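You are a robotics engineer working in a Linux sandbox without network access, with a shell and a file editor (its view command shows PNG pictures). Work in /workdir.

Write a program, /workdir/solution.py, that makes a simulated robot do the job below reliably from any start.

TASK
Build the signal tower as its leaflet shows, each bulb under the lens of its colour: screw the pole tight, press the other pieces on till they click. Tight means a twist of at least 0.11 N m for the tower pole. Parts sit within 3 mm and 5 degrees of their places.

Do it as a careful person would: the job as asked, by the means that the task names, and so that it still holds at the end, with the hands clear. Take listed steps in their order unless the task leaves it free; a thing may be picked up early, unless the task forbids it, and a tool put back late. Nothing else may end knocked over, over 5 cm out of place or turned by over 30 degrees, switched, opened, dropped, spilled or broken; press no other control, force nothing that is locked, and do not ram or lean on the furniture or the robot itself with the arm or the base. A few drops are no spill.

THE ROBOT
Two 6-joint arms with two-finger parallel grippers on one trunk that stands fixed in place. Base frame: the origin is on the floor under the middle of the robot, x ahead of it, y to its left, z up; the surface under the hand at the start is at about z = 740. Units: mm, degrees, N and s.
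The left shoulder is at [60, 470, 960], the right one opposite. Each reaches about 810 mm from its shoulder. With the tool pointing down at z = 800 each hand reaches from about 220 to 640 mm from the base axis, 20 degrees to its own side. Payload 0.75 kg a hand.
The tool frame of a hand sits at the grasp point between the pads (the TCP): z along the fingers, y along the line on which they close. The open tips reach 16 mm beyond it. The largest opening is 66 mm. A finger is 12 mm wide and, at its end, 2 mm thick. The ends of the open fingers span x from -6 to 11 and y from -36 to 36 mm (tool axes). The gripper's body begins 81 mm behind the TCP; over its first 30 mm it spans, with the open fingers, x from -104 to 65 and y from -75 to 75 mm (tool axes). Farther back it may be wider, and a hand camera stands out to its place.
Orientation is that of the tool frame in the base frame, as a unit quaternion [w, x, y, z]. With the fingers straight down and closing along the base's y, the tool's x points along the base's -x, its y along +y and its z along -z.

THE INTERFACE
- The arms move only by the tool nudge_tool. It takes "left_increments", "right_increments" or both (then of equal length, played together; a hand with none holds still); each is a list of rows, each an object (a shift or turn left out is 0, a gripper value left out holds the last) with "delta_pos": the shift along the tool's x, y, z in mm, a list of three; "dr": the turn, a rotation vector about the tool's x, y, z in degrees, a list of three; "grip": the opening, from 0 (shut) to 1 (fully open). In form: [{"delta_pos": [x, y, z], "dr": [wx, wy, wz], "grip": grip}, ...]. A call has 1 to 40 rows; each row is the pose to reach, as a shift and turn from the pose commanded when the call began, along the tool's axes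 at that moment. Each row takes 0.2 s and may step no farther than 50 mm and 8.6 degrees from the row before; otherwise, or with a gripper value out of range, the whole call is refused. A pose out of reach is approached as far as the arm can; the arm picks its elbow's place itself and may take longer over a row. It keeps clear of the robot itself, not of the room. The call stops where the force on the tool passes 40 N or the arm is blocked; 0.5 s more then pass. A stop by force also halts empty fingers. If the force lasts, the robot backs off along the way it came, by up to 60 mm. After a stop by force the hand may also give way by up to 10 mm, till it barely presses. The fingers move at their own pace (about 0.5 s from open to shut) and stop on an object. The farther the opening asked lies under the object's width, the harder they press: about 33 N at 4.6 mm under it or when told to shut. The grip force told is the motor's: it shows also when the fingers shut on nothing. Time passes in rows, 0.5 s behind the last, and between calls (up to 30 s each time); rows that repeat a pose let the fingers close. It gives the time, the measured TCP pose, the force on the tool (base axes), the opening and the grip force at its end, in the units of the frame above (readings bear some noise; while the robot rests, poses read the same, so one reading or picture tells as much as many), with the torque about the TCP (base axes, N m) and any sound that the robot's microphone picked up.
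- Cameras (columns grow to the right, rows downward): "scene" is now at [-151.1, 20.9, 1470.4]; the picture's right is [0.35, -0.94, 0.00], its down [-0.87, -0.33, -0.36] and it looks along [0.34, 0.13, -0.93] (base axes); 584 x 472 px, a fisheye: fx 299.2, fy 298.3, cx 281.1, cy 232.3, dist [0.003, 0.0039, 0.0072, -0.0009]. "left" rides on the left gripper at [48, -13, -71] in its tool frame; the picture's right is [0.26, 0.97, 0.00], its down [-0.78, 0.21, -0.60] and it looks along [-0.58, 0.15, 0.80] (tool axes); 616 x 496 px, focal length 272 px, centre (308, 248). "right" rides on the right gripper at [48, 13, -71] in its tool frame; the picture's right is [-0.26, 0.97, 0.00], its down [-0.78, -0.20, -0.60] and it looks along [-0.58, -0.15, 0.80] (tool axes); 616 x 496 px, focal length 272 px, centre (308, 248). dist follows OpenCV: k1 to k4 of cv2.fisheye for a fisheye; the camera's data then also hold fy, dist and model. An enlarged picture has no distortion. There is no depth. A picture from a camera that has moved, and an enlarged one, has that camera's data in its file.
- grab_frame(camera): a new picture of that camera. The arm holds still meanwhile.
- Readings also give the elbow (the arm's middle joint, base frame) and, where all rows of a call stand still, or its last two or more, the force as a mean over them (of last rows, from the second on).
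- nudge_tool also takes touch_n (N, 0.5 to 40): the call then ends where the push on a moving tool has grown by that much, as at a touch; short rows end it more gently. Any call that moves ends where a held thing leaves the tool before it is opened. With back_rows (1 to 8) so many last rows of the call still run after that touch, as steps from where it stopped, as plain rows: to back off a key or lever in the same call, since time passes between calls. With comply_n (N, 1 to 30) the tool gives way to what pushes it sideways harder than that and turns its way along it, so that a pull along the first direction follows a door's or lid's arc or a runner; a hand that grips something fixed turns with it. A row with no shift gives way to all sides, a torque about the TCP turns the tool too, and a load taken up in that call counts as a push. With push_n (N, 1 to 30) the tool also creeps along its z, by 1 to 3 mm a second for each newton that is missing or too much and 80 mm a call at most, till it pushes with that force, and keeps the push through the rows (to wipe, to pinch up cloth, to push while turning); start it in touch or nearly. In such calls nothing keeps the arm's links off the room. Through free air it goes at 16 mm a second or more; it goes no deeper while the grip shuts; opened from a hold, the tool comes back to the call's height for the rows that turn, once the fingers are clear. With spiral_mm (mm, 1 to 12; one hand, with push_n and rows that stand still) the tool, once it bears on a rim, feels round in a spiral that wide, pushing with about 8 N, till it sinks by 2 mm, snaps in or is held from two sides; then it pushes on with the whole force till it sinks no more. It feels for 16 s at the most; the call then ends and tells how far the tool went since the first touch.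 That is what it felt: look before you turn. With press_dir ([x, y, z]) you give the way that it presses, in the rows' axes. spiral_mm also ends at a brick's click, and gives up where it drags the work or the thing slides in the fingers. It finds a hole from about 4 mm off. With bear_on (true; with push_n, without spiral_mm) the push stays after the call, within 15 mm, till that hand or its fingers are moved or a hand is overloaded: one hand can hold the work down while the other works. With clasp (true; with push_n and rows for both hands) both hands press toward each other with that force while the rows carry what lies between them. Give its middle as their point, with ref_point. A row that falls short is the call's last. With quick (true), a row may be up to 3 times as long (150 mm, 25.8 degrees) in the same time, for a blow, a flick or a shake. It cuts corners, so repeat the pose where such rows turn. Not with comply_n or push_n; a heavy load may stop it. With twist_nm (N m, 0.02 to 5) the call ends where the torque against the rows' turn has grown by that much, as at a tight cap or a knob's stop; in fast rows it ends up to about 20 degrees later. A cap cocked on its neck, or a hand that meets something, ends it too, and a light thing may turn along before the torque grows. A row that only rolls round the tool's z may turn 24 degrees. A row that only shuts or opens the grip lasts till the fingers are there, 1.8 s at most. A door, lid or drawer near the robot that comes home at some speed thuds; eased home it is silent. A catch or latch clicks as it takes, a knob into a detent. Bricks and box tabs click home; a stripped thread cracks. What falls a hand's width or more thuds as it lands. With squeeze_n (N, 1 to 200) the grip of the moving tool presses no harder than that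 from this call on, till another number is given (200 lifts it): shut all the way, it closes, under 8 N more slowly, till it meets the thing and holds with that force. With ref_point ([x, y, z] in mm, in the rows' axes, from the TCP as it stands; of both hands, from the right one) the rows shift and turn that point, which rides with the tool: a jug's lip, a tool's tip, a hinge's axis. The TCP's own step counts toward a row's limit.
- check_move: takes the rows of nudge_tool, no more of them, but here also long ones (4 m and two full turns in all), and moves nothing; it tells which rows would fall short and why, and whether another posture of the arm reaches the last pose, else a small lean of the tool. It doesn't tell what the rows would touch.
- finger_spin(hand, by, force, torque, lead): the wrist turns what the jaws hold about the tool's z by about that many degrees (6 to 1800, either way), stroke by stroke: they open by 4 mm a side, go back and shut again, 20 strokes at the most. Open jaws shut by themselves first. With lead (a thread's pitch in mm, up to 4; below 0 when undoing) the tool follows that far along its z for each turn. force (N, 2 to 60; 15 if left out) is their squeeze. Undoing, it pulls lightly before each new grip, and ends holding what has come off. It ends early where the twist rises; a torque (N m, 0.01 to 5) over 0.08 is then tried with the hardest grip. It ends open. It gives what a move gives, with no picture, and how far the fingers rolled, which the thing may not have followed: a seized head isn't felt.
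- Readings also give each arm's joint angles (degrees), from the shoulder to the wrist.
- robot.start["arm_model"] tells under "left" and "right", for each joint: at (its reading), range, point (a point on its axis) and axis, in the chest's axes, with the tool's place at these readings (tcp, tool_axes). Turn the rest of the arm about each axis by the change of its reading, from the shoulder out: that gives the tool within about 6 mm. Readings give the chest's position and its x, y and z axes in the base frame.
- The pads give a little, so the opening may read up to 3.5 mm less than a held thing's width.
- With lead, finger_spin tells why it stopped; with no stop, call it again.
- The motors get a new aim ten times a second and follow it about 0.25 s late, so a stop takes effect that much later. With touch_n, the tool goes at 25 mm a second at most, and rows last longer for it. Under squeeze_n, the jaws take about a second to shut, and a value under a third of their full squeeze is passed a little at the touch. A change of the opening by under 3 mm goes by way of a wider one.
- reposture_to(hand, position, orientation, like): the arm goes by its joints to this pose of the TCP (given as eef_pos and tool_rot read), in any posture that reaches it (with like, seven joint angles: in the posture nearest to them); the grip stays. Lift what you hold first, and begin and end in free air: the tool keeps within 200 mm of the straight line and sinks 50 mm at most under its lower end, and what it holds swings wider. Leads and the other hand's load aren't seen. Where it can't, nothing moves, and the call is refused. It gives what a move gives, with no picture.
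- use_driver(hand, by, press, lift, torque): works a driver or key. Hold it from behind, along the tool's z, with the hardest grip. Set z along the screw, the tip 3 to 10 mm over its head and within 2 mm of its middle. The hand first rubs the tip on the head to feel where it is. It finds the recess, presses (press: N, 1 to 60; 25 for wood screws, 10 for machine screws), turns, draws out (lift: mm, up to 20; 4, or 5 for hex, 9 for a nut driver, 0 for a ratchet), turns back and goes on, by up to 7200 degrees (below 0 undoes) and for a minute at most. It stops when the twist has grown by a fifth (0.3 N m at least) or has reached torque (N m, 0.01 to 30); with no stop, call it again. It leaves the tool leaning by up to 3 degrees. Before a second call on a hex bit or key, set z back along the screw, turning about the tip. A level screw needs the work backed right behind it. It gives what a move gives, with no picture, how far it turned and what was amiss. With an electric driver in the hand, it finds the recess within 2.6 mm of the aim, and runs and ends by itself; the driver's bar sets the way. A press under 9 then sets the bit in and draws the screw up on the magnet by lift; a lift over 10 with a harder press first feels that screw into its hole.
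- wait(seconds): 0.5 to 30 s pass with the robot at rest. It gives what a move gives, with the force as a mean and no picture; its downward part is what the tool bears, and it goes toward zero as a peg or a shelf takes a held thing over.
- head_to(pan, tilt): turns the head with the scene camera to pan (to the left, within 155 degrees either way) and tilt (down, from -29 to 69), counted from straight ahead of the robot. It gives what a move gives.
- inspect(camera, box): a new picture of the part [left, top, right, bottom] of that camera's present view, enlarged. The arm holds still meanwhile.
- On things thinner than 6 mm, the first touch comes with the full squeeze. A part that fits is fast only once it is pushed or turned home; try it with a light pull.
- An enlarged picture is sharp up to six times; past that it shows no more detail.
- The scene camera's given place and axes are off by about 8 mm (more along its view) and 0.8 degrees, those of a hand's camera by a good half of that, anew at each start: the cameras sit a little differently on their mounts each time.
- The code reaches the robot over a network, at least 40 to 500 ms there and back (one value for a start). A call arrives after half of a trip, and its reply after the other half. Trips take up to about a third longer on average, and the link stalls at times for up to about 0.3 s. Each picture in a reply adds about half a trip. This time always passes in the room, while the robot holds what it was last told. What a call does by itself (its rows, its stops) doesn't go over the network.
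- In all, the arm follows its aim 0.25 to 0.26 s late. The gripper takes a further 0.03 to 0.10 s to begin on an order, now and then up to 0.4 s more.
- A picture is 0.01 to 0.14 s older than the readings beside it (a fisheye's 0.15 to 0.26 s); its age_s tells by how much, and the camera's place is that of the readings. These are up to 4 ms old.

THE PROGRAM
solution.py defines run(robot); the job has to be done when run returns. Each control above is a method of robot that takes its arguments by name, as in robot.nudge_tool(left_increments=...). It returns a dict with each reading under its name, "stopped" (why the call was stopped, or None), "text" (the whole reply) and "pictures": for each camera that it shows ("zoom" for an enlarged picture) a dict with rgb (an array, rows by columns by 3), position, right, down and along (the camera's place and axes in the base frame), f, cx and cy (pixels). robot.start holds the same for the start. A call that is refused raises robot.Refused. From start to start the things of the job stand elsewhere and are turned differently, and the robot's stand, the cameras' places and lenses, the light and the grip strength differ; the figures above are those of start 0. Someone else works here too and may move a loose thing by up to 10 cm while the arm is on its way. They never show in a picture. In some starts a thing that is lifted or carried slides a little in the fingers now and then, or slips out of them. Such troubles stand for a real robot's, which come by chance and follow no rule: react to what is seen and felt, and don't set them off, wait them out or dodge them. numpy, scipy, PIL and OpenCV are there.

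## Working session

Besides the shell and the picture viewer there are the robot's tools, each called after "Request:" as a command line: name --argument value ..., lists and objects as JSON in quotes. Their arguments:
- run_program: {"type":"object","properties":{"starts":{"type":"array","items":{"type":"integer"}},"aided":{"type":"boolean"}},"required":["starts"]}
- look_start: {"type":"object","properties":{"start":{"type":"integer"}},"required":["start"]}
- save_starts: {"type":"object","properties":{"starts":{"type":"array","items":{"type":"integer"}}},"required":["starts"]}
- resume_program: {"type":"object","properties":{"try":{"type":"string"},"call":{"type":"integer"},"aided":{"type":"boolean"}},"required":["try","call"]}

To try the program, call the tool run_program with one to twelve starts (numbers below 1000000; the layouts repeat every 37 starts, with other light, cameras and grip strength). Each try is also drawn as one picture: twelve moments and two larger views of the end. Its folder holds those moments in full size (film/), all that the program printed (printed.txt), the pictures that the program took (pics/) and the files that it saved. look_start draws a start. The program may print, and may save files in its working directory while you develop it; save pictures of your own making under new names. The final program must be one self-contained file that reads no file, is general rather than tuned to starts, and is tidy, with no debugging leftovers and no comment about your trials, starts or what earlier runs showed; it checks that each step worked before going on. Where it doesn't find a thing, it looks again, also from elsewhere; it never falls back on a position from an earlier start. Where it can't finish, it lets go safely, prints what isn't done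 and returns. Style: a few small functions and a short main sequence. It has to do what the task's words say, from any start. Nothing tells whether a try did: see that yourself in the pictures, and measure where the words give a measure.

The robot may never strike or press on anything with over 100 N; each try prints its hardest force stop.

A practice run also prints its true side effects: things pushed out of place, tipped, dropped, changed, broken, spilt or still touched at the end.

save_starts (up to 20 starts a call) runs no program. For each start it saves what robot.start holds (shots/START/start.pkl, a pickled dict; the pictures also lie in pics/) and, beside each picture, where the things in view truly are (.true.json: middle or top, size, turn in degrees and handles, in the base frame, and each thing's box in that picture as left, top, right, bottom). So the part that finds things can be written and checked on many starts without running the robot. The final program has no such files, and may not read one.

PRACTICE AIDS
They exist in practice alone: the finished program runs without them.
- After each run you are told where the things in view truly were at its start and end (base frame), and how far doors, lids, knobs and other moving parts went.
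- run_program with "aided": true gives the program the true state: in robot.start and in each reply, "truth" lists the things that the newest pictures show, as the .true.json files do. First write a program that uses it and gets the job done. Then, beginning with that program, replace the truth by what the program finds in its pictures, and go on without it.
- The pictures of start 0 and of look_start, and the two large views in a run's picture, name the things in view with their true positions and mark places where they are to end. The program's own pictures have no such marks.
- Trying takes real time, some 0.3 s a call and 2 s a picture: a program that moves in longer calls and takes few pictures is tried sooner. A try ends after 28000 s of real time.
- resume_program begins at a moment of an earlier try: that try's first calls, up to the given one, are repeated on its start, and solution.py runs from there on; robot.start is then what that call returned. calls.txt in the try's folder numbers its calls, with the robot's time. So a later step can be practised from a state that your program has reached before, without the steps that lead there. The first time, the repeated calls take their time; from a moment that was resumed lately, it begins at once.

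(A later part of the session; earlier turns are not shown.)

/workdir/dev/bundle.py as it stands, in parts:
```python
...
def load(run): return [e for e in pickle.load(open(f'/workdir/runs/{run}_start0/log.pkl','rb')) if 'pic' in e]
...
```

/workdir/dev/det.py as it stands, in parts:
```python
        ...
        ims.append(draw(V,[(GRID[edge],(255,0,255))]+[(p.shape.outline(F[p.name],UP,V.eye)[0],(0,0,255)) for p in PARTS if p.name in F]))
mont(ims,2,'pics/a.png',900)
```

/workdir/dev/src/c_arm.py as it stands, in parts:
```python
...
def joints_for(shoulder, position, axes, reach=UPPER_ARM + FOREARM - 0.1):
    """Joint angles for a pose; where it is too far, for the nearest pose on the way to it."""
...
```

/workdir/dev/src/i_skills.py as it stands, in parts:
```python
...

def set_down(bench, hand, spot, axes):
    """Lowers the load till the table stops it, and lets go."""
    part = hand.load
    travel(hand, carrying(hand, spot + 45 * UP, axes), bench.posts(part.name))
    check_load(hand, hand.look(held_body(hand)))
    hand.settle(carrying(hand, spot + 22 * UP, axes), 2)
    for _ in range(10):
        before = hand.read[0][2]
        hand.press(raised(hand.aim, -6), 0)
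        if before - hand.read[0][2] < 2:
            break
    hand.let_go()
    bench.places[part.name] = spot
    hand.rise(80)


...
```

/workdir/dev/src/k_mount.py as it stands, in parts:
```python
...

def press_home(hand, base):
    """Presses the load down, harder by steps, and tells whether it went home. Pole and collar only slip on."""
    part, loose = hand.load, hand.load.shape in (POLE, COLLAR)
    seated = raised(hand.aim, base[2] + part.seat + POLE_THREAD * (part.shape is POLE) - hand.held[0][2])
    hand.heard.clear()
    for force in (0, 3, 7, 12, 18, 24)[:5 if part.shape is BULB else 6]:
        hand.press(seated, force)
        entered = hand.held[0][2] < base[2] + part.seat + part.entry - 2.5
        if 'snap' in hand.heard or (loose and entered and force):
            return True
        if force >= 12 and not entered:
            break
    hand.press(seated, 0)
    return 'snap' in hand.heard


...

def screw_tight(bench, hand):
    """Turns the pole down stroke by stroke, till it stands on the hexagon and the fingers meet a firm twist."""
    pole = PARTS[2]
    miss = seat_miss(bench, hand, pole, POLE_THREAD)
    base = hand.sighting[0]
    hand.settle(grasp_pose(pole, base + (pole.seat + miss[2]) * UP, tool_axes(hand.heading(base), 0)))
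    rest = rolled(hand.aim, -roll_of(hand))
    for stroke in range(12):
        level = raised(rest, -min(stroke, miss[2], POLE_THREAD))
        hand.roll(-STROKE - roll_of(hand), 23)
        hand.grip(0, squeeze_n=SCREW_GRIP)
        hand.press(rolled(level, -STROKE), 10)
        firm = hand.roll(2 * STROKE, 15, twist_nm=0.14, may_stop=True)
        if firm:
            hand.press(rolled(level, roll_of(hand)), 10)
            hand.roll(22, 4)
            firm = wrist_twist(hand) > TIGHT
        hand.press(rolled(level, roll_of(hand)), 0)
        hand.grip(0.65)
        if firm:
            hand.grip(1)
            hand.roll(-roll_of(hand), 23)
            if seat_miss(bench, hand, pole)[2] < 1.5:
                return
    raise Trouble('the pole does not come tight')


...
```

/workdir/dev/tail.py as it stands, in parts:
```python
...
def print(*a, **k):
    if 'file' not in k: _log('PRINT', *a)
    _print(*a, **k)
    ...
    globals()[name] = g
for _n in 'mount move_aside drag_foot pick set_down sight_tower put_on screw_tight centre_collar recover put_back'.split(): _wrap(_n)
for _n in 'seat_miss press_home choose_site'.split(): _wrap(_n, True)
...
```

```bash
cd /workdir; echo S1; awk -F'[# ]' '$2>=270 && $2<=281' runs/026_start1/log.txt | cut -c1-200; echo S3; awk -F'[# ]' '$2>=250 && $2<=258' runs/026_start3/log.txt | cut -c1-200; echo S0;  awk -F'[# ]' '($2>=166 && $2<=181)||($2>=292&&$2<=305)||($2>=440&&$2<=497)' runs/026_start0/log.txt | grep -v " fit \|level_by" | cut -c1-200
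```

```text
S1
#270 t533 c119    DRIFT [-0.5 -0.2  0.1] [-0.1 -0.   0. ]
#270 t533 c119 X back foot(417 43 740 t0) housing(417 43 814 t0) green bulb(417 43 856 t1)
#272 t537 c119    grip r 1.0 w 65.8 gf 0.1 read [415.7  39.3 883.4]
#275 t540 c119    settle r n3 miss [2.1 1.3 3.8] lag [2.3 0.3 4.1]
#278 t544 c119    settle r n3 miss [-0.8 -0.6  0.1] lag [ 0.4 -2.6 -1.9]
#279 t545 c119    settle r n1 miss [-0.7 -0.3 -3.4] lag [-0.3 -3.  -5.3]
#280 t547 c119    !! None ['heard: snap']
#280 t547 c119    grip r 0 w 48.7 gf 33.1 read [418.2  40.9 845.7]
#281 t547 c119    DRIFT [-0.9 -0.4  0.3] [-0. -0. -0.]
#281 t547 c120 X lifted 0 foot(417 43 740 t0) housing(418 43 814 t0) green bulb(418 43 856 t0)
S3
#250 t464 c70    DRIFT [ 0.7  0.4 -0.2] [-0.1 -0.  -0.1]
#250 t464 c70 X back foot(322 -10 740 t0) housing(323 -10 813 t1) green bulb(323 -10 856 t1)
#252 t467 c70    grip l 1.0 w 65.8 gf 0.0 read [322.8 -10.3 878.5]
#254 t469 c70    settle l n2 miss [-0.7  0.2 -2.2] lag [-1.1 -0.2 -6.9]
#255 t471 c70    settle l n1 miss [ 0.1  0.  -1.5] lag [-1.   0.  -8.4]
#256 t472 c70    settle l n1 miss [ 0.9  0.  -0.6] lag [-0.2  0.2 -9. ]
#257 t473 c70    !! None ['heard: snap']
#257 t473 c70    grip l 0 w 48.5 gf 32.4 read [321.  -12.8 841.8]
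#258 t473 c70    DRIFT [ 0.3  0.2 -0.4] [-0. -0.  0.]
#258 t473 c70 X lifted 0 foot(322 -10 740 t0) housing(322 -10 814 t0) green bulb(322 -10 856 t0)
S0
#166 t317 c46    press l 0N read [385.5 -17.  852. ] held [385.5 -17.  824.9] F [ 2.7 -6.8 11.5] T [0.42, 0.34, 0.0]
#167 t318 c46    press l 0N read [385.7 -17.2 851.3] held [385.7 -17.3 824.2] F [ 2.2 -6.6 10.9] T [0.4, 0.32, 0.01]
#168 t319 c46    press l 0N read [384.9 -16.6 846.3] held [384.8 -16.5 819.2] F [ 3.  -3.9  4.9] T [0.25, 0.19, 0.04]
#169 t320 c46    press l 0N read [384.7 -16.4 845.6] held [384.6 -16.3 818.5] F [ 2.7 -3.5  4.1] T [0.19, 0.22, 0.06]
#170 t321 c46    press l 0N read [384.9 -16.4 844.5] held [384.8 -16.3 817.4] F [ 1.9 -3.9  3.2] T [0.17, 0.21, 0.0]
#171 t321 c46 X before drop foot(385 -16 740 t0) housing(386 -17 816 t4)
#172 t323 c46    grip l 0.9090909090909091 w 59.9 gf 0.1 read [384.9 -16.7 844. ]
#174 t324 c46 X dropped foot(385 -16 740 t0) housing(385 -16 815 t0)
#175 t327 c46    grip l 0 w 49.7 gf 3.8 read [384.7 -16.5 843.9]
#176 t328 c46    press l 3N read [384.6 -16.2 843.5] held [384.5 -16.1 816.4] F [-2.5  2.8  5.8] T [-0.2, 0.0, 0.05]
#177 t329 c46    !! None ['heard: snap']
#177 t329 c46    press l 6N read [383.6 -14.6 839.9] held [383.4 -14.2 812.8] F [ 1.2 -2.7  7.1] T [0.1, 0.07, 0.03]
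#178 t329 c46 X squeeze 2 foot(385 -16 740 t0) housing(385 -16 814 t0)
#179 t331 c46    press l 0N read [383.5 -14.6 838.9] held [383.2 -14.2 811.8] F [-5.8  8.2  5.1] T [0.3, 0.09, 0.03]
#181 t333 c46    grip l 1.0 w 65.7 gf 0.0 read [384.  -13.7 838.5]
#292 t514 c78    press l 0N read [384.9 -15.8 923.7] held [384.6 -15.4 900.6] F [ 0.3 -2.2  4. ] T [0.23, 0.2, 0.05]
#293 t516 c78    press l 0N read [385.  -15.9 923.3] held [384.7 -15.5 900.2] F [ 2.7 -2.8  4.6] T [0.23, 0.19, 0.02]
#294 t516 c78    press l 0N read [385.  -15.8 921.8] held [384.7 -15.4 898.7] F [ 0.3 -0.9  4.8] T [0.24, 0.18, -0.03]
#295 t516 c78    DRIFT [ 0.3  0.1 -0.4] [-0.1 -0.  -0.1]
#295 t516 c78 X before drop foot(385 -16 740 t0) housing(385 -16 814 t0) amber bulb(386 -16 898 t2)
#296 t518 c78    grip l 0.4090909090909091 w 27.4 gf 0.0 read [385.5 -16.2 919.8]
#298 t520 c78 X dropped foot(385 -16 740 t0) housing(385 -16 814 t0) amber bulb(385 -16 898 t0)
#299 t522 c78    !! None ['heard: snap']
#299 t522 c78    grip l 0 w 17.2 gf 3.9 read [384.6 -15.6 917.6]
#300 t523 c78    press l 3N read [384.4 -15.5 917.4] held [384.  -15.1 894.3] F [-1.2  1.7  3.1] T [-0.29, -0.16, 0.05]
#301 t523 c78 X squeeze 2 foot(385 -16 740 t0) housing(385 -16 814 t0) amber bulb(385 -16 896 t0)
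#302 t525 c78    !! None ['heard: pop']
#302 t525 c78    press l 0N read [384.2 -14.8 917. ] held [383.7 -14.3 893.9] F [-3.7  5.8  0.8] T [0.06, -0.02, 0.02]
#304 t528 c78    grip l 1.0 w 66.1 gf 0.0 read [384.  -15.2 916.3]
#305 t528 c79 SEAT_MISS  left amber bulb -> [-0.4  0.4  1.3] amber bulb(385 -16 896 t0) foot(385 -16 740 t0)
#441 t766 c128    settle r n3 miss [0.1 0.1 0.8] lag [ 0.   2.1 -9.3]
#442 t766 c128    DRIFT [-0.1  0.6  0.1] [ 0.1  0.1 -0. ]
#443 t768 c130    press r 0N read [ 384.4  -24.2 1015.2] held [384.2 -24.2 980.6] F [0.1 0.1 3.4] T [-0.29, 0.15, -0.02]
#444 t769 c130    press r 0N read [ 384.5  -23.5 1014.6] held [384.3 -23.4 980. ] F [2.1 2.1 4. ] T [-0.32, 0.14, 0.05]
#445 t770 c130    press r 0N read [ 384.5  -23.5 1013.5] held [384.3 -23.4 978.9] F [1.7 1.6 4.3] T [-0.31, 0.12, 0.02]
#446 t771 c130    press r 0N read [ 384.4  -23.5 1012.8] held [384.2 -23.4 978.2] F [2.  2.3 4.5] T [-0.25, 0.18, 0.01]
#447 t771 c130    DRIFT [0.  0.5 0.2] [-0.   0.1 -0.1]
#447 t771 c130 X before drop foot(385 -16 740 t0) housing(385 -16 815 t0) buzzer(384 -15 975 t0)
#448 t773 c130    grip r 0.9090909090909091 w 60.6 gf 0.0 read [ 384.4  -23.6 1012.2]
#450 t774 c130    DRIFT [-0.1  0.6  0.2] [ 0.   0.1 -0.1]
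#450 t774 c130 X dropped foot(385 -16 740 t0) housing(385 -16 815 t0) buzzer(384 -16 973 t0)
#451 t777 c130    grip r 0 w 49.3 gf 3.8 read [ 384.7  -23.  1009.2]
#452 t778 c130    press r 3N read [ 384.3  -23.2 1009. ] held [384.1 -23.2 974.4] F [-2.4 -3.6  3.1] T [0.17, -0.11, -0.01]
#453 t779 c130    !! None ['heard: snap']
#453 t779 c130    press r 6N read [ 383.8  -24.2 1006.4] held [383.4 -24.5 971.8] F [0.3 0.5 7.4] T [-0.08, -0.06, -0.01]
#454 t779 c130    DRIFT [-0.3 -0.   0.6] [ 0.   0.2 -0. ]
#454 t779 c130 X squeeze 2 foot(385 -16 740 t0) housing(385 -16 813 t1) buzzer(383 -17 970 t1)
#455 t781 c130    press r 0N read [ 383.9  -24.  1006.4] held [383.5 -24.3 971.8] F [-3.8 -5.   0.9] T [-0.26, 0.07, -0.02]
#457 t783 c130    grip r 1.0 w 65.9 gf 0.1 read [ 382.9  -25.3 1008.7]
#458 t783 c130    DRIFT [-0.1  0.   0.5] [-0.   0.2 -0. ]
#458 t783 c132 SEAT_MISS  right buzzer -> [-0.2 -0.1  0.5] buzzer(385 -16 972 t0) foot(385 -16 740 t0)
#459 t787 c132 MOUNT  cover
#459 t787 c133 SIGHT_TOWER  left 20 30
#462 t798 c133    DRIFT [ 0.4  0.2 -2. ] [ 0.   0.1 -0. ]
#462 t798 c136 PICK  left cover R
#464 t805 c136    DRIFT [ 0.5  0.  -1. ] [-0.1  0.1 -0. ]
#465 t808 c137    settle l n1 miss [1.6 0.6 1. ] lag [-0.1  3.4 -4. ]
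#466 t808 c137    DRIFT [0.5 0.1 0.1] [-0.   0.  -0.1]
#467 t810 c137    settle l n1 miss [ 0.5 -0.6 -0.2] lag [-0.2  2.6 -4.3]
#469 t812 c138    settle l n1 miss [-1.2 -1.3  0. ] lag [-1.5  1.5 -4.2]
#472 t815 c138    settle l n2 miss [ 1.6 -0.6  1. ] lag [ 1.7  0.2 -2.2]
#473 t817 c138    grip l 0 w 48.7 gf 32.8 read [293.4 223.8 759.4]
#475 t818 c139 PUT_ON  left 20
#477 t824 c139    DRIFT [ 0.1 -0.6 -0.4] [-0.1 -0.1 -0. ]
#479 t831 c142    settle l n2 miss [ 0.2 -0.3  0.8] lag [ 2.7  0.1 -3.1]
#481 t835 c143    settle l n1 miss [-0.3 -0.2  0.7] lag [ 2.1 -0.1 -2.1]
#483 t837 c144    press l 0N read [ 386.1  -16.7 1020. ] held [ 385.5  -15.7 1001.1] F [ 5.1 -8.   6. ] T [0.21, 0.23, -0.01]
#484 t838 c144    press l 0N read [ 386.2  -16.7 1017.9] held [385.6 -15.7 999. ] F [ 4.5 -7.4  6.4] T [0.24, 0.07, 0.01]
#485 t838 c144 X before drop foot(385 -16 740 t0) housing(385 -16 815 t0) cover(386 -16 998 t2)
#486 t840 c144    grip l 0.9090909090909091 w 59.9 gf 0.0 read [ 386.3  -16.4 1017.8]
#488 t841 c144    DRIFT [0.4 0.3 0. ] [-0.1 -0.  -0.1]
#488 t841 c144 X dropped foot(385 -16 740 t0) housing(385 -16 815 t0) cover(385 -16 999 t0)
#489 t844 c144    grip l 0 w 49.6 gf 4.0 read [ 386.3  -16.3 1017. ]
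#490 t845 c144    press l 3N read [ 385.7  -16.4 1015.6] held [385.  -15.4 996.7] F [ 3.7 -6.9  7. ] T [0.19, 0.08, 0.05]
#491 t846 c144    !! None ['heard: snap']
#491 t846 c144    press l 6N read [ 384.6  -15.  1011.2] held [383.8 -13.8 992.3] F [-1.5  0.3  3.5] T [0.03, 0.04, 0.01]
#492 t846 c144 X squeeze 2 foot(385 -16 740 t0) housing(385 -16 814 t1) cover(384 -13 996 t1)
#493 t848 c144    press l 0N read [ 385.7  -16.5 1011.3] held [385.  -15.4 992.4] F [-2.1  2.6  1.8] T [0.18, 0.14, 0.02]
#495 t850 c145    grip l 1.0 w 65.9 gf 0.0 read [ 385.3  -16.  1011.6]
#496 t850 c147 SEAT_MISS  left cover -> [-0.   0.   0.1] cover(385 -16 996 t0) foot(385 -16 740 t0)
#497 t855 c147 PRINT The signal tower is built.
```

```bash
cd /workdir; echo S7; awk -F'[# ]' '$2>=238 && $2<=270' runs/026_start7/log.txt | cut -c1-200; echo S2; awk -F'[# ]' '$2>=60 && $2<=80' runs/026_start2/log.txt | cut -c1-200;  echo S4; awk -F'[# ]' '$2>=62 && $2<=80' runs/026_start4/log.txt | cut -c1-200
```

```text
S7
#238 t483 c58    settle l n1 miss [-0.2  0.6 -1.3] lag [-1.1  2.7 -4.9]
#239 t483 c59    fit housing sc 0.62 moved [0.3 0.3 0.1] tilt 0.1 base [290.3  36.6 833.5] housing(286 28 833 t0)
#239 t483 c59    fit tower sc 0.72 moved [0.1 0.  0. ] tilt 0.0 base [289.8  36.9 741.2] foot(286 28 740 t0)
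#239 t483 c59    level_by l E [-2.5 -1.8  0. ]
#240 t486 c59    press l 0N read [290.5  36.2 849.3] held [290.3  36.5 821.8] F [-0.4 -2.2  4.9] T [0.27, 0.22, 0.02]
#241 t488 c59    press l 0N read [290.4  36.2 847.7] held [290.2  36.5 820.2] F [ 1.  -3.   4.5] T [0.18, 0.19, 0.06]
#242 t489 c59    press l 0N read [290.3  36.4 845.9] held [290.1  36.7 818.4] F [-1.  -0.1  4.3] T [0.25, 0.15, 0.02]
#243 t489 c59 X before drop foot(286 28 740 t0) housing(286 29 818 t0)
#244 t491 c59    grip l 0.9090909090909091 w 59.4 gf 0.1 read [290.5  36.7 845.3]
#246 t493 c59 X dropped foot(286 28 740 t0) housing(286 28 815 t0)
#247 t496 c59    grip l 0 w 49.2 gf 3.3 read [290.   36.9 844.4]
#248 t497 c59    press l 3N read [290.   36.9 844.3] held [289.8  37.3 816.8] F [-2.3  1.7  4.8] T [-0.14, -0.15, -0.01]
#249 t499 c59    press l 6N read [289.4  37.8 842.7] held [289.1  38.3 815.2] F [-0.4 -1.2  4.3] T [-0.23, -0.08, 0.05]
#250 t500 c59    press l 9N read [288.2  40.5 838.1] held [287.7  41.3 810.6] F [-3.   3.3  3.2] T [-0.26, -0.17, 0.0]
#251 t500 c59 X squeeze 2 foot(286 28 740 t0) housing(286 29 815 t0)
#252 t502 c59    press l 0N read [289.  39. 838.] held [288.6  39.6 810.5] F [-3.7  1.8  4.3] T [0.3, 0.18, -0.03]
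#253 t504 c59    grip l 0 w 49.5 gf 2.9 read [289.   38.7 837.8]
#254 t506 c59    press l 3N read [289.1  38.6 837.7] held [288.8  39.2 810.2] F [-1.3  0.3  6.2] T [0.22, 0.19, 0.01]
#255 t507 c59    press l 6N read [289.   38.8 836.3] held [288.7  39.4 808.8] F [-3.1  2.9  5.6] T [-0.3, -0.06, -0.02]
#256 t509 c59    press l 9N read [288.3  41.2 831.3] held [287.9  42.  803.8] F [-2.7  4.   4.7] T [-0.26, -0.06, 0.05]
#257 t509 c60 X squeeze 4 foot(286 28 740 t0) housing(286 29 815 t0)
#258 t511 c60    press l 0N read [289.   39.7 831.3] held [288.6  40.4 803.8] F [-4.8  7.   2.6] T [0.27, 0.19, 0.01]
#259 t513 c60    grip l 0 w 48.1 gf 4.8 read [289.   39.4 831.2]
#260 t514 c60    press l 3N read [289.1  39.1 831. ] held [288.7  39.7 803.5] F [-4.3  7.   4.5] T [-0.01, 0.09, -0.02]
#261 t516 c60    press l 6N read [288.9  39.  830.1] held [288.5  39.6 802.6] F [-2.4  0.8  7.5] T [0.25, 0.07, -0.04]
#262 t517 c60    press l 9N read [289.1  39.5 828.9] held [288.7  40.1 801.4] F [ 1.1 -5.4  6.8] T [0.13, 0.08, 0.05]
#263 t519 c60    !! stopped in row 3 (left hand): the held thing left the tool; the commanded pose is now the measured one ['stopped in row 3 (left hand): the held thing left the tool; the commanded p
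#263 t519 c60 PRINT Trouble: the left arm was stopped: stopped in row 3 (left hand): the held thing left the tool; the commanded pose is now the measured one
#263 t519 c60 RECOVER 
#264 t520 c60 PUT_BACK  left
#264 t520 c60 SET_DOWN  left [324.8 335.4 740. ] R
#266 t524 c60    DRIFT [ 0.3  0.1 -1.3] [ 0.1 -0.1  0.1]
#266 t524 c61    fit housing sc 0.14 moved [ 1.6 -4.3 -4.3] tilt 0.1 base [330.2 325.5 786.1] housing(331 323 811 t7)
#266 t524 c61 PRINT Not mounted: housing, green bulb, green lens, amber bulb, amber lens, red bulb, red lens, buzzer, cover
#267 t530 c61 END
S2
#60 t103 c24    DRIFT [-0.6 -0.1 -0.1] [-0.  -0.1  0.1]
#60 t103 c25    fit collar sc 0.72 moved [0.2 0.2 0.3] tilt 0.6 base [415.9  31.3 753.2] collar(416 29 754 t0)
#60 t103 c25    fit foot sc 0.58 moved [-0.2 -0.2 -0.1] tilt 0.0 base [415.5  31.  738.8] foot(415 29 740 t0)
#60 t103 c25    level_by l E [-1.5 -0.4  0. ]
#60 t103 c25 SEAT_MISS  left collar -> [0.4 0.3 0.4] collar(416 29 754 t0) foot(415 29 740 t0)
#61 t105 c25 MOUNT  pole
#61 t105 c25 PICK  left pole R
#63 t108 c25    DRIFT [-0.3 -0.4 -0.7] [ 0.1 -0.1  0. ]
#63 t108 c26    fit pole sc 0.49 moved [ 1.9  4.1 -1. ] tilt 0.8 base [507.9 282.2 739. ] pole(507 282 740 t0)
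#63 t108 c26    level_by l E [-1.4  0.4  0. ]
#65 t113 c26    settle l n2 miss [1.6 1.3 1.9] lag [-0.3  4.  -4.1]
#66 t113 c26    fit pole sc 0.56 moved [-0.5 -0.   0.9] tilt 0.2 base [506.1 282.3 739.9] pole(507 282 740 t0)
#66 t113 c26    level_by l E [-1.3  0.5  0. ]
#67 t115 c26    settle l n1 miss [-0.5  0.2 -0.9] lag [-0.8  4.3 -5. ]
#68 t115 c26    DRIFT [-0.4 -0.4 -0.1] [ 0.1 -0.2  0. ]
#68 t115 c27    fit pole sc 0.55 moved [ 0.2  0.  -0.1] tilt 0.1 base [506.1 282.6 739.8] pole(507 282 740 t0)
#68 t115 c27    level_by l E [-1.2  0.3  0. ]
#69 t118 c27    settle l n1 miss [-1.4 -0.5 -0.6] lag [-2.2  4.1 -5.5]
#70 t118 c27    DRIFT [-0.3 -0.4  0. ] [ 0.2 -0.1  0. ]
#70 t118 c28    fit pole sc 0.55 moved [ 0.4 -0.2 -0.1] tilt 0.2 base [506.6 282.3 739.7] pole(507 282 740 t0)
#70 t118 c28    level_by l E [-1.   0.4  0. ]
#71 t120 c28    settle l n1 miss [-0.2 -1.5  0.1] lag [-2.3  2.9 -5.5]
#72 t121 c28    grip l 0 w 24.0 gf 32.5 read [506.6 284.8 790.8]
#74 t123 c28    DRIFT [-0.4 -0.3  0.3] [ 0.1 -0.2 -0. ]
#74 t123 c28    fit pole sc 0.31 moved [ 4.8 -0.8  8.8] tilt 2.4 base [501.1 287.7 769.6] pole(500 286 740 t1)
#74 t123 c28 PRINT Trouble: the pole is not in the fingers as it should be
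#74 t123 c28 RECOVER 
#75 t125 c28 PUT_BACK  left
#75 t125 c28 SET_DOWN  left [502.1 272.4 740. ] R
#77 t126 c28    DRIFT [-0.  -0.2 -0.6] [ 0.  -0.1 -0. ]
#77 t126 c29    fit pole sc 0.29 moved [ 3.3 -0.7  0.5] tilt 2.1 base [507.5 270.8 791.5] pole(508 270 771 t2)
#77 t126 c29 PRINT Not mounted: pole, housing, green bulb, green lens, amber bulb, amber lens, red bulb, red lens, buzzer, cover
#78 t132 c29 END
S4
#62 t110 c29 MOUNT  pole
#62 t110 c30 MOVE_ASIDE  pole
#62 t110 c31 PICK  right pole R
#64 t116 c31    DRIFT [ 0.2 -0.4 -0.3] [ 0.  -0.1  0. ]
#64 t116 c32    fit pole sc 0.55 moved [ 2.5 -7.3 -1.5] tilt 0.7 base [ 466.9 -265.8  738.5] pole(465 -266 740 t0)
#64 t116 c32    level_by r E [ 3.   0.9 -0. ]
#66 t121 c32    settle r n2 miss [-0.7  1.  -1.3] lag [-2.9 -1.3 -5.9]
#67 t121 c33    fit pole sc 0.60 moved [-0.9  0.5  1.2] tilt 0.6 base [ 464.6 -264.5  739.7] pole(465 -266 740 t0)
#67 t121 c33    level_by r E [ 2.4  0.6 -0. ]
#68 t123 c33    settle r n1 miss [ 0.5 -0.2 -0.5] lag [-2.4 -1.4 -6.4]
#69 t123 c33    fit pole sc 0.59 moved [ 0.2  0.2 -0.2] tilt 0.1 base [ 465.4 -265.2  739.5] pole(465 -266 740 t0)
#69 t123 c33    level_by r E [ 2.4  0.5 -0. ]
#70 t125 c33    settle r n1 miss [ 0.5 -1.6 -0.7] lag [-1.9 -3.  -6.9]
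#71 t125 c34    fit pole sc 0.60 moved [0.1 0.2 0.2] tilt 0.1 base [ 465.6 -265.1  739.6] pole(465 -266 740 t0)
#71 t125 c34    level_by r E [ 2.3  0.6 -0. ]
#72 t127 c34    settle r n1 miss [-0.2 -0.8  0.8] lag [-2.2 -3.8 -6.1]
#73 t129 c34    grip r 0 w 23.7 gf 26.2 read [ 465.5 -265.2  789.8]
#75 t130 c34    DRIFT [-0.5 -0.7  0.4] [-0.  -0.   0.1]
#75 t130 c35    fit pole sc 0.63 moved [-0.5  0.9  1.1] tilt 0.5 base [ 454.1 -272.4  765.4] pole(456 -272 765 t3)
#75 t130 c35 SET_DOWN  right [283.6 -54.2 740. ] R
#77 t134 c35    DRIFT [-0.6 -0.6 -0.6] [-0.1 -0.1 -0. ]
#77 t134 c35    fit pole sc 0.32 moved [ -1.2   1.2 -10.9] tilt 1.8 base [285.4 -49.9 780.7] pole(287 -48 772 t2)
#77 t134 c35 PRINT Trouble: the pole is not in the fingers as it should be
#77 t134 c35 RECOVER 
#78 t136 c35 PUT_BACK  right
#78 t136 c35 SET_DOWN  right [ 459.6 -262.2  740. ] R
#80 t140 c35    DRIFT [-0.2 -0.1 -0.6] [-0.1 -0.1 -0. ]
#80 t140 c36    fit pole sc 0.28 moved [ 3.3  0.9 -1.8] tilt 0.2 base [ 464.2 -258.8  788.3] pole(464 -260 771 t4)
#80 t140 c36 PRINT Not mounted: pole, housing, green bulb, green lens, amber bulb, amber lens, red bulb, red lens, buzzer, cover
```

```bash
cd /workdir; ls runs | sed 's/_.*//' | sort | uniq -c | tail -8; grep -H "left the tool\|not in the fingers\|thud\|not where it was\|missed the" runs/02[0-6]_*/log.txt | grep -v "PRINT Trouble: the .* arm was" | cut -c1-170; python - <<'E'
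import re,glob
for f in sorted(glob.glob('runs/02[0-6]_*/log.txt')):
    L=open(f).read().split('\n'); state=None
    for l in L:
        if re.search(r' (PICK|PUT_ON|SET_DOWN) ',l): state=l.split()[3]; n=0
        if ' grip ' in l and state=='PICK': state='LIFT'
        if 'PRESS_HOME' in l or ' press ' in l: state=None
        m=re.search(r'fit (\w+) sc (\S+) moved \[\s*(\S+)\s+(\S+)\s+(\S+)\s*\] tilt (\S+)',l)
        if m and state in('LIFT','PUT_ON','SET_DOWN') and m.group(1) not in('tower','foot'):
            d=[float(m.group(i)) for i in (3,4,5)]
            if max(map(abs,d))>3 or float(m.group(6))>4: print(f[5:-8],state,l[:150])
E
```

```text
     12 019
      4 020
      2 021
      2 022
      1 023
      6 024
     10 025
     10 026
runs/021_start2/log.txt:#174 t338 c37 PRINT Trouble: the pole is not where it was
runs/021_start2/log.txt:#183 t360 c44 PRINT Trouble: the pole is not where it was
runs/021_start2/log.txt:#192 t379 c49 PRINT Trouble: the pole is not where it was
runs/025_start0/log.txt:#31 t60 c12 PRINT Trouble: the collar is not where it was
runs/025_start0/log.txt:#168 t362 c51 PRINT Trouble: the pole is not where it was
runs/025_start0/log.txt:#179 t387 c59 PRINT Trouble: the pole is not where it was
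runs/025_start0/log.txt:#190 t412 c66 PRINT Trouble: the pole is not where it was
runs/025_start2/log.txt:#197 t424 c43 PRINT Trouble: the pole is not where it was
runs/025_start2/log.txt:#208 t448 c51 PRINT Trouble: the pole is not where it was
runs/025_start2/log.txt:#219 t473 c59 PRINT Trouble: the pole is not where it was
runs/025_start3/log.txt:#244 t486 c61 PRINT Trouble: the pole is not where it was
runs/025_start3/log.txt:#253 t510 c69 PRINT Trouble: the pole is not where it was
runs/025_start3/log.txt:#262 t534 c77 PRINT Trouble: the pole is not where it was
runs/025_start4/log.txt:#441 t802 c111 PRINT Trouble: the red bulb is not where it was
runs/025_start8/log.txt:#227 t490 c61 PRINT Trouble: the pole is not where it was
runs/025_start8/log.txt:#238 t517 c69 PRINT Trouble: the pole is not where it was
runs/025_start8/log.txt:#247 t539 c76 PRINT Trouble: the foot is not where it was
runs/025_start9/log.txt:#348 t648 c82    !! None ['heard: thud, thud, thud, thud']
runs/026_start2/log.txt:#74 t123 c28 PRINT Trouble: the pole is not in the fingers as it should be
runs/026_start4/log.txt:#77 t134 c35 PRINT Trouble: the pole is not in the fingers as it should be
runs/026_start7/log.txt:#263 t519 c60    !! stopped in row 3 (left hand): the held thing left the tool; the commanded pose is now the measured one ['stopped in row 3 (lef
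runs/026_start9/log.txt:#462 t808 c137 PRINT Trouble: the red bulb is not where it was
runs/026_start9/log.txt:#471 t836 c150 PRINT Trouble: the red bulb is not where it was
runs/026_start9/log.txt:#480 t864 c162 PRINT Trouble: the red bulb is not where it was
runs/026_start9/log.txt:#489 t892 c175 PRINT Trouble: the red bulb is not where it was
021_start0 PUT_ON #190 t367 c36    fit housing sc 0.65 moved [ 0.2 -0.2 -4.4] tilt 1.3 base [395.1 -16.8 850.1] housing(395 -16 849 t2)
021_start0 PUT_ON #297 t582 c58    fit lens sc 0.62 moved [-0.2  0.3 -5.4] tilt 1.1 base [392.5 -17.4 851.9] green lens(393 -17 852 t1)
021_start0 SET_DOWN #385 t752 c80    fit lens sc 0.23 moved [8.4 6.8 2.1] tilt 1.4 base [284.2 -76.  805.9] amber lens(272 -74 813 t8)
024_start3 LIFT #21 t54 c15    fit bulb sc 0.59 moved [-0.7 -0.4  3.1] tilt 0.9 base [349.5  -8.5 756.7] 
025_start1 PUT_ON #108 t226 c77    fit pole sc 0.60 moved [ 0.3 -0.  -3.4] tilt 0.3 base [423.   40.1 797.9] pole(422 38 799 t1)
025_start1 PUT_ON #485 t964 c182    fit cover sc 0.58 moved [ 0.2  0.6 -5.9] tilt 3.0 base [ 416.1   40.7 1024.2] cover(416 40 1025 t3)
025_start3 LIFT #19 t46 c12    fit bulb sc 0.61 moved [ 1.3 -2.7  3.7] tilt 0.7 base [349.7 -10.2 759.1] 
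025_start4 PUT_ON #97 t172 c33    fit pole sc 0.34 moved [-6.1  1.4 -8.9] tilt 0.5 base [403.3  32.1 792.4] pole(404 23 776 t1)
025_start4 PUT_ON #99 t176 c34    fit pole sc 0.38 moved [ 3.7 -0.7 -9.6] tilt 0.9 base [412.9  34.2 782.6] pole(412 26 776 t1)
025_start4 PUT_ON #103 t183 c35    fit pole sc 0.72 moved [ 3.9 -1.4 -5.6] tilt 1.6 base [413.8  34.4 776.3] pole(409 28 775 t2)
025_start4 LIFT #262 t478 c63    fit bulb sc 0.71 moved [0.5 3.8 1.6] tilt 0.4 base [334.  -67.1 763.5] green bulb(336 -64 764 t2)
025_start4 PUT_ON #303 t552 c75    fit lens sc 0.61 moved [ 0.5 -0.  -5.4] tilt 1.1 base [402.6  41.  893.8] green lens(397 35 896 t1)
026_start0 LIFT #74 t125 c28    fit pole sc 0.63 moved [1.5 0.5 3.2] tilt 1.5 base [ 470.1 -262.7  765.4] pole(472 -260 762 t2)
026_start0 LIFT #434 t747 c124    fit buzzer sc 0.74 moved [ -0.8   1.2 -11.9] tilt 1.4 base [ 425.9 -344.2  757.5] buzzer(426 -336 755 t3)
026_start1 PUT_ON #348 t665 c128    fit lens sc 0.51 moved [ 0.1  0.5 -6.4] tilt 1.3 base [424.9  46.8 908.8] green lens(424 46 910 t3)
026_start1 PUT_ON #476 t914 c179    fit lens sc 0.64 moved [-0.5 -0.7 -3.8] tilt 3.5 base [422.2  42.9 981.8] red lens(422 44 979 t3)
026_start2 LIFT #74 t123 c28    fit pole sc 0.31 moved [ 4.8 -0.8  8.8] tilt 2.4 base [501.1 287.7 769.6] pole(500 286 740 t1)
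026_start2 SET_DOWN #77 t126 c29    fit pole sc 0.29 moved [ 3.3 -0.7  0.5] tilt 2.1 base [507.5 270.8 791.5] pole(508 270 771 t2)
026_start4 SET_DOWN #77 t134 c35    fit pole sc 0.32 moved [ -1.2   1.2 -10.9] tilt 1.8 base [285.4 -49.9 780.7] pole(287 -48 772 t2)
026_start4 SET_DOWN #80 t140 c36    fit pole sc 0.28 moved [ 3.3  0.9 -1.8] tilt 0.2 base [ 464.2 -258.8  788.3] pole(464 -260 771 t4)
026_start7 SET_DOWN #266 t524 c61    fit housing sc 0.14 moved [ 1.6 -4.3 -4.3] tilt 0.1 base [330.2 325.5 786.1] housing(331 323 811 t7)
```

```bash
cd /workdir; for s in 6 8 9; do echo "== $s"; grep "heard" runs/026_start$s/log.txt | cut -c1-70 | tr '\n' ';'; echo; done; awk -F'[# ]' '$2>=455 && $2<=480' runs/026_start9/log.txt | cut -c1-200; ls runs/026_start9 | head -30; for s in 0 1 3 5 6 7 8 9; do echo "== $s"; grep "fit collar\|CENTRE\|SEAT_MISS.*collar\|grip . 0 w 5[3-9]" runs/026_start$s/log.txt | awk '/SEAT_MISS/{p=1} p' | cut -c1-150; done
```

```text
== 6
#260 t540 c73    !! None ['heard: snap'];#292 t609 c87    !! None ['heard: snap'];#336 t703 c101    !! None ['heard: snap'];#363 t752 c110    !! None ['heard: snap, pop'];#394 t818 c122    !! None ['heard: snap'];#440 t918 c138    !! None ['heard: snap'];#484 t1015 c157    !! None ['heard: snap'];#515 t1083 c172    !! None ['heard: snap'];#556 t1167 c185    !! None ['heard: snap'];
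== 8
#230 t450 c66    !! None ['heard: snap'];#263 t510 c76    !! None ['heard: snap, pop'];#292 t565 c87    !! None ['heard: snap'];#326 t626 c100    !! None ['heard: snap'];#355 t674 c110    !! None ['heard: snap'];#386 t724 c121    !! None ['heard: snap'];#420 t787 c136    !! None ['heard: snap'];#451 t843 c151    !! None ['heard: snap'];#483 t907 c166    !! None ['heard: snap'];
== 9
#321 t551 c84    !! None ['heard: snap'];#364 t629 c96    !! None ['heard: snap'];#395 t682 c108    !! None ['heard: snap, pop'];#427 t741 c119    !! None ['heard: snap'];#453 t783 c129    !! None ['heard: snap'];
#455 t785 c129    grip r 1.0 w 65.6 gf 0.0 read [372.6 -25.7 919.2]
#456 t785 c129    DRIFT [-0.3 -0.5 -0.1] [-0.1 -0.  -0. ]
#456 t785 c130    fit lens sc 0.69 moved [0.3 0.8 1. ] tilt 0.3 base [373.  -23.8 889.6] amber lens(370 -14 891 t0)
#456 t785 c130    fit tower sc 0.68 moved [0.3 0.9 0.3] tilt 0.2 base [373.  -24.2 739. ] foot(370 -15 740 t0)
#456 t785 c130    level_by r E [ 1.5 -2.8 -0. ]
#456 t785 c130 SEAT_MISS  right amber lens -> [-0.2 -0.2  0.7] amber lens(370 -14 891 t0) foot(370 -15 740 t0)
#457 t788 c130 MOUNT  red bulb
#457 t788 c134 SIGHT_TOWER  left 40 30
#460 t802 c136    fit tower sc 0.59 moved [-5.5  8.5  2.5] tilt 1.7 base [373.2 -14.7 742.6] foot(370 -15 740 t0)
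#460 t802 c136    level_by l E [-0.1  2.1 -0. ]
#460 t802 c136 PICK  left red bulb R
#462 t808 c136    DRIFT [-0.3 -0.1 -0.5] [-0.1 -0.1  0.2]
#462 t808 c137    fit bulb sc 0.15 moved [-24.1  -2.6  51.6] tilt 0.5 base [343.9  58.2 791.7] red bulb(358 70 740 t0)
#462 t808 c137 PRINT Trouble: the red bulb is not where it was
#462 t808 c137 RECOVER 
#467 t815 c143 found {'foot': array([364., -23.]), 'cover': array([595.,  94.]), 'red bulb': array([355.,  62.]), 'red lens': array([ 381., -274.]), 'buzzer': array([509.,  96.])} missing []
#467 t815 c143 MOUNT  red bulb
#467 t815 c146 SIGHT_TOWER  left 40 30
#469 t830 c147    DRIFT [ 0.  -0.3 -0.7] [-0.  -0.   0.1]
#469 t830 c149    fit tower sc 0.61 moved [-11.2   6.6   2.1] tilt 0.2 base [366.6 -18.1 742.1] foot(370 -15 740 t0)
#469 t830 c149    level_by l E [ 0.   2.2 -0. ]
#469 t830 c149 PICK  left red bulb R
#471 t836 c149    DRIFT [ 0.  -0.  -0.9] [-0.  -0.1  0.2]
#471 t836 c150    fit bulb sc 0.14 moved [-17.1  -3.7  41.3] tilt 0.4 base [351.   57.1 781.3] red bulb(358 70 740 t0)
#471 t836 c150 PRINT Trouble: the red bulb is not where it was
#471 t836 c150 RECOVER 
#476 t844 c156 found {'foot': array([364., -23.]), 'cover': array([595.,  94.]), 'red bulb': array([355.,  62.]), 'red lens': array([ 381., -274.]), 'buzzer': array([509.,  96.])} missing []
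#476 t844 c156 MOUNT  red bulb
#476 t844 c159 SIGHT_TOWER  left 40 30
#478 t858 c161    fit tower sc 0.60 moved [-11.3   6.7   2.2] tilt 0.1 base [366.1 -17.3 742.2] foot(370 -15 740 t0)
#478 t858 c161    level_by l E [-0.1  2.1 -0. ]
#478 t858 c161 PICK  left red bulb R
#480 t864 c161    DRIFT [ 0.1 -0.2 -0.9] [-0.   0.   0.2]
#480 t864 c162    fit bulb sc 0.14 moved [-24.8  -2.7  49.8] tilt 0.2 base [343.3  58.1 789.8] red bulb(358 70 740 t0)
#480 t864 c162 PRINT Trouble: the red bulb is not where it was
#480 t864 c162 RECOVER 
calls.txt
film
film.png
find0006.jpg
find0467.jpg
find0476.jpg
find0485.jpg
find0494.jpg
fit0008.jpg
fit0010.jpg
fit0013.jpg
fit0015.jpg
fit0017.jpg
fit0021.jpg
fit0023.jpg
fit0034.jpg
fit0036.jpg
fit0038.jpg
fit0040.jpg
fit0044.jpg
fit0046.jpg
fit0056.jpg
fit0059.jpg
fit0061.jpg
fit0063.jpg
fit0073.jpg
fit0076.jpg
fit0078.jpg
fit0081.jpg
fit0083.jpg
== 0
#58 t102 c25 SEAT_MISS  right collar -> [-0.5 -0.6  0.4] collar(390 -10 754 t0) foot(391 -10 740 t0)
#139 t268 c36 CENTRE_COLLAR  right
#142 t270 c37    fit collar sc 0.73 moved [-1.1 -0.2  1.9] tilt 0.2 base [384.5 -21.3 758.9] collar(384 -15 754 t0)
== 1
#116 t239 c86 SEAT_MISS  left collar -> [0.1 1.2 0.5] collar(421 38 754 t0) foot(420 37 740 t0)
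#200 t411 c98 CENTRE_COLLAR  left
#203 t413 c99    fit collar sc 0.62 moved [0.8 0.9 1.2] tilt 0.1 base [419.3  45.6 753.2] collar(419 43 754 t0)
== 3
#82 t160 c34 SEAT_MISS  left collar -> [0.5 1.  1. ] collar(326 -2 754 t0) foot(325 -3 740 t0)
#185 t357 c49 CENTRE_COLLAR  right
#188 t358 c51    fit collar sc 0.72 moved [0.6 1.5 0.8] tilt 0.1 base [324.9 -13.1 753.7] collar(323 -8 754 t0)
== 5
#81 t156 c33 SEAT_MISS  left collar -> [1.  0.5 0.4] collar(323 33 754 t0) foot(322 33 740 t0)
#167 t355 c46 CENTRE_COLLAR  right
#170 t357 c48    fit collar sc 0.66 moved [ 0.9 -1.2  1.1] tilt 0.1 base [317.6  26.6 756.7] collar(321 25 754 t0)
== 6
#63 t142 c33 SEAT_MISS  left collar -> [-0.8  2.5  0.3] collar(372 -22 754 t0) foot(372 -25 740 t0)
#150 t339 c46 CENTRE_COLLAR  right
#153 t341 c48    fit collar sc 0.67 moved [0.1 2.1 2.1] tilt 0.2 base [369.9 -28.5 756. ] collar(371 -31 754 t0)
#168 t370 c51    grip r 0 w 53.6 gf 12.2 read [369.2 -31.3 775.9]
#173 t376 c52    fit collar sc 0.71 moved [-0.9 -3.4  0.8] tilt 0.1 base [367.7 -34.4 755.8] collar(370 -37 754 t0)
#187 t403 c55    grip r 0 w 55.2 gf 12.3 read [369.1 -31.9 778.2]
#192 t410 c56    fit collar sc 0.71 moved [-1.6 -3.   0.9] tilt 0.1 base [367.  -34.  755.8] collar(369 -36 754 t0)
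#209 t441 c59    grip r 0 w 53.7 gf 11.2 read [368.6 -29.7 776.9]
#214 t448 c60    fit collar sc 0.71 moved [-1.4 -2.1  0.8] tilt 0.1 base [367.  -33.1 755.8] collar(369 -36 754 t0)
#231 t479 c63    grip r 0 w 53.9 gf 11.8 read [369.8 -30.8 777. ]
== 7
#53 t106 c22 SEAT_MISS  left collar -> [1.7 2.1 0.4] collar(287 41 754 t0) foot(286 39 740 t0)
#131 t286 c34 CENTRE_COLLAR  right
#134 t288 c35    fit collar sc 0.70 moved [2.5 0.7 0.6] tilt 0.1 base [285.4  30.8 750.8] collar(289 29 754 t0)
#151 t319 c38    grip r 0 w 54.0 gf 12.7 read [284.1  27.2 767.2]
#156 t325 c40    fit collar sc 0.71 moved [-1.  -1.7  0.8] tilt 0.1 base [281.6  28.9 751. ] collar(285 27 754 t0)
#173 t355 c42    grip r 0 w 55.5 gf 9.8 read [285.6  29.8 771.6]
#178 t362 c44    fit collar sc 0.72 moved [-2.4 -3.   0.6] tilt 0.1 base [280.4  27.5 750.8] collar(284 26 754 t0)
#193 t391 c47    grip r 0 w 55.3 gf 9.6 read [285.   30.2 771.9]
#198 t398 c48    fit collar sc 0.73 moved [-2.2 -3.   0.8] tilt 0.1 base [280.5  27.3 750.8] collar(284 26 754 t0)
#214 t429 c51    grip r 0 w 55.4 gf 12.7 read [284.2  29.9 771.6]
== 8
#82 t156 c31 SEAT_MISS  left collar -> [-0.1  1.3  0.3] collar(332 0 754 t0) foot(332 -1 740 t0)
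#197 t390 c56 CENTRE_COLLAR  right
#200 t392 c57    fit collar sc 0.69 moved [-0.1  1.3  1.6] tilt 0.1 base [336.6 -17.3 758.2] collar(331 -8 754 t0)
== 9
#104 t176 c39 SEAT_MISS  left collar -> [1.6 0.8 0.5] collar(376 -6 754 t0) foot(375 -7 740 t0)
#196 t357 c53 CENTRE_COLLAR  right
#199 t358 c55    fit collar sc 0.70 moved [1.1 2.  2.1] tilt 0.2 base [376.2 -21.6 755.4] collar(371 -12 754 t0)
#213 t379 c58    grip r 0 w 55.4 gf 10.4 read [375.1 -22.  776.2]
#218 t385 c59    fit collar sc 0.73 moved [-1.9 -4.2  2.1] tilt 0.3 base [373.7 -27.8 755.4] collar(368 -18 754 t0)
#235 t410 c62    grip r 0 w 55.1 gf 10.8 read [375.5 -21.9 776.1]
#240 t416 c63    fit collar sc 0.73 moved [-1.8 -2.4  0.9] tilt 0.1 base [372.9 -26.4 755.4] collar(368 -17 754 t0)
#255 t439 c66    grip r 0 w 53.8 gf 10.5 read [374.2 -23.4 776.3]
#260 t445 c68    fit collar sc 0.75 moved [-2.3 -2.7  0.8] tilt 0.1 base [372.6 -27.  755.7] collar(368 -17 754 t0)
#277 t470 c71    grip r 0 w 53.9 gf 10.5 read [374.  -23.4 773. ]
```

```bash
cd /workdir; cat dev/load.py; cat > dev/fric.py <<'E'
import pickle,glob,sys,numpy as np
src=''.join(open(f).read() for f in sorted(glob.glob('dev/src/[abc]_*.py'))); exec(src)
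import matplotlib; matplotlib.use('Agg'); import matplotlib.pyplot as plt
np.set_printoptions(suppress=True,precision=2,linewidth=200)
SH={'left':np.array([60,470,960.]),'right':np.array([60,-470,960.])}
runs=[0,1,3,6,8,9]
fig,ax=plt.subplots(6,2,figsize=(16,15))
for s in runs:
    M=pickle.load(open(f'runs/026_start{s}/moves.pkl','rb'))
    for c,side in enumerate(SH):
        rows=[]
        for m in M:
            if m['side']!=side or any(x in m['chain'] for x in('press_home','_push','screw_tight','drag_foot','grip','let_go','set_down')): continue
            q=lambda p:joints_for(SH[side],*p)
            P=[m['before'][0]]+list(m['poses'])
            Q=np.array([q(p) for p in P[-8:]])
            rows.append(np.r_[q(m['aim'])-q(m['read']), q(m['read'])-q(m['before'][1]), Q[-1]-Q[0], bool(m['load']), len(m['poses'])])
        R=np.array(rows)
        for j in range(6):
            ax[j,c].plot(np.arcsinh(R[:,6+j]*2),R[:,j],'.',ms=3); ax[j,c].grid(True); ax[j,c].set_ylim(-5,5) if j in(1,2,4) else ax[j,c].set_ylim(-3,3)
plt.tight_layout(); plt.savefig('pics/a.png',dpi=70)
E
python dev/fric.py; python - <<'E'
import pickle
s=pickle.load(open('shots/0/start.pkl','rb'))
for k,v in s['arm_model']['left'].items(): print(k,v)
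E
```

```text
import pickle,sys,glob,os,time
for f in sorted(glob.glob('/workdir/dev/src/*.py')): exec(compile(open(f).read(),f,'exec'))
sys.path.insert(0,'/workdir/dev'); from mont import mont
np.set_printoptions(suppress=True,precision=1,linewidth=220)
TN={'foot':'tower foot','collar':'foot collar','pole':'tower pole','housing':'terminal housing','buzzer':'tower buzzer','cover':'top cover'}
def truth_of(n):
    T=pickle.load(open(f'/workdir/shots/{n%37}/T.pkl','rb'))
    return {p.name:on_table(T[TN.get(p.name,p.name)]['centre']) for p in PARTS if TN.get(p.name,p.name) in T}
def draw(view, items, scale=1, gamma=0.7):
    im = (255 * (view.rgb[..., ::-1] / 255.) ** gamma).astype(np.uint8)
    im = cv2.resize(im, None, fx=scale, fy=scale, interpolation=cv2.INTER_CUBIC)
    for P, col in items:
        for u, v in (view.pixels(P) + 0.5) * scale - 0.5:
            if abs(u) < 5000 and abs(v) < 5000: cv2.circle(im, (int(u * 16), int(v * 16)), 10, col, -1, cv2.LINE_AA, 4)
    return im
at [43.67, 20.78, 0.0, 82.02, 0.04, 77.89, 43.55]
range [[-175.0, 175.0], [-104.0, 70.0], [0.0, 0.0], [2.0, 178.0], [-175.0, 175.0], [-105.0, 126.0], [-175.0, 175.0]]
point [[60.0, 470.0, -48.0], [60.0, 470.0, 0.0], [60.0, 470.0, 0.0], [177.3, 358.1, 259.3], [318.4, 223.4, 215.0], [388.9, 156.1, 192.9], [387.9, 156.9, 88.1]]
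axis [[0.0, 0.0, -1.0], [0.6905, 0.7234, 0.0], [0.0, 0.0, 0.0], [0.6905, 0.7234, 0.0], [-0.7054, 0.6733, 0.2215], [0.6904, 0.7235, -0.0007], [0.0092, -0.0078, 0.9999]]
slides [False, False, False, False, False, False, False]
tcp [387.1, 157.6, -6.8]
tool_axes [[-1.0, 0.0011, 0.0084], [0.0012, 1.0, 0.0078], [-0.0084, 0.0078, -0.9999]]Traceback (most recent call last):
  File "/workdir/dev/fric.py", line 3, in <module>
    import matplotlib; matplotlib.use('Agg'); import matplotlib.pyplot as plt
    ^^^^^^^^^^^^^^^^^
ModuleNotFoundError: No module named 'matplotlib'
```

```bash
cd /workdir; cat > dev/fric.py <<'E'
import pickle,glob,sys,numpy as np
src=''.join(open(f).read() for f in sorted(glob.glob('dev/src/[abc]_*.py'))); exec(src)
np.set_printoptions(suppress=True,precision=2,linewidth=200)
SH={'left':np.array([60,470,960.]),'right':np.array([60,-470,960.])}
runs=[0,1,3,6,8,9]
W,H=600,190; im=np.full((6*H,2*W,3),255,np.uint8)
cols=[(255,0,0),(0,160,0),(0,0,255),(200,0,200),(0,160,200),(0,0,0)]
for j in range(6):
  for c in range(2):
    for y in range(-4,5): cv2.line(im,(c*W+5,int(j*H+H/2-y*22)),(c*W+W-5,int(j*H+H/2-y*22)),(120,)*3 if y==0 else (220,)*3,1)
    for x in (-30,-10,-3,-1,0,1,3,10,30): u=int(c*W+W/2+np.arcsinh(2*x)*52); cv2.line(im,(u,j*H+5),(u,j*H+H-5),(120,)*3 if x==0 else (220,)*3,1)
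for k,s in enumerate(runs):
    M=pickle.load(open(f'runs/026_start{s}/moves.pkl','rb'))
    for c,side in enumerate(SH):
        rows=[]
        for m in M:
            if m['side']!=side or any(x in m['chain'] for x in('press_home','_push','screw_tight','drag_foot','grip','let_go','set_down')): continue
            q=lambda p:joints_for(SH[side],*p)
            P=[m['before'][0]]+list(m['poses'])
            Q=np.array([q(p) for p in P])
            # travel of the command since its last reversal
            last=np.zeros(6)
            for j in range(6):
                d=Q[-1,j]-Q[:,j]; 
                for i in range(len(Q)-1,-1,-1):
                    if abs(d[i])>abs(last[j]) and d[i]*last[j]>=0: last[j]=d[i]
                    elif abs(d[i]-last[j])>0.3: break
            rows.append(np.r_[q(m['aim'])-q(m['read']), last])
        R=np.array(rows)
        for j in range(6):
            for x,y in zip(R[:,6+j],R[:,j]): cv2.circle(im,(int(c*W+W/2+np.arcsinh(2*x)*52),int(j*H+H/2-np.clip(y,-4.2,4.2)*22)),2,cols[k],-1)
        print(s,side,'up',np.array([np.median(R[R[:,6+j]>4,j]) for j in range(6)]),'dn',np.array([np.median(R[R[:,6+j]<-4,j]) for j in range(6)]))
cv2.imwrite('pics/a.png',im)
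E
python dev/fric.py 2>&1 | grep -v Warn
```

```text
  return _methods._mean(a, axis=axis, dtype=dtype,
  ret = ret.dtype.type(ret / rcount)
0 left up [-0.64  0.77 -0.18 -0.21  0.83 -0.52] dn [-0.02 -0.94 -2.13 -0.66  0.01  0.1 ]
0 right up [ 0.13  1.    0.38 -0.22  0.23  2.86] dn [ 1.4  -1.99 -0.77 -1.06 -0.32  1.96]
1 left up [-0.63  0.77  0.28 -0.08  0.1   0.44] dn [ 0.1  -0.55 -0.4    nan -0.5   1.54]
1 right up [-0.11  0.3   0.35  0.21 -0.04  0.32] dn [ 0.12 -1.96  0.13 -1.1  -0.51  0.03]
3 left up [-0.05  0.74  0.49 -0.09  0.17  0.04] dn [-0.05 -1.47 -0.69 -0.01 -0.47 -0.02]
3 right up [ 0.27  0.67  0.31 -0.7   0.73  1.95] dn [ 0.62 -1.81 -1.03 -2.09 -0.28  1.85]
6 left up [ 0.04  0.89  0.72   nan  0.02 -0.76] dn [ 0.02 -1.49  0.01  0.21 -0.82   nan]
6 right up [ 0.22  0.94  0.36 -0.42  0.38  0.91] dn [ 1.92 -1.59 -0.94  0.18 -0.33  1.33]
8 left up [-0.37  0.67  0.8   0.02 -0.1  -0.75] dn [ 0.07 -1.45  0.47  1.18 -0.83 -0.07]
8 right up [ 0.35  0.69  0.71 -0.47  0.11  3.55] dn [ 0.93 -2.05 -0.82 -1.6  -0.81  0.55]
9 left up [-0.23  0.74  0.55 -0.21 -0.05 -0.14] dn [-0.02 -0.6   0.27 -1.83 -0.66  0.13]
9 right up [ 0.2   0.84  0.63 -0.17 -0.    2.46] dn [ 0.9  -1.68 -0.85 -1.45 -0.4   1.03]
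```

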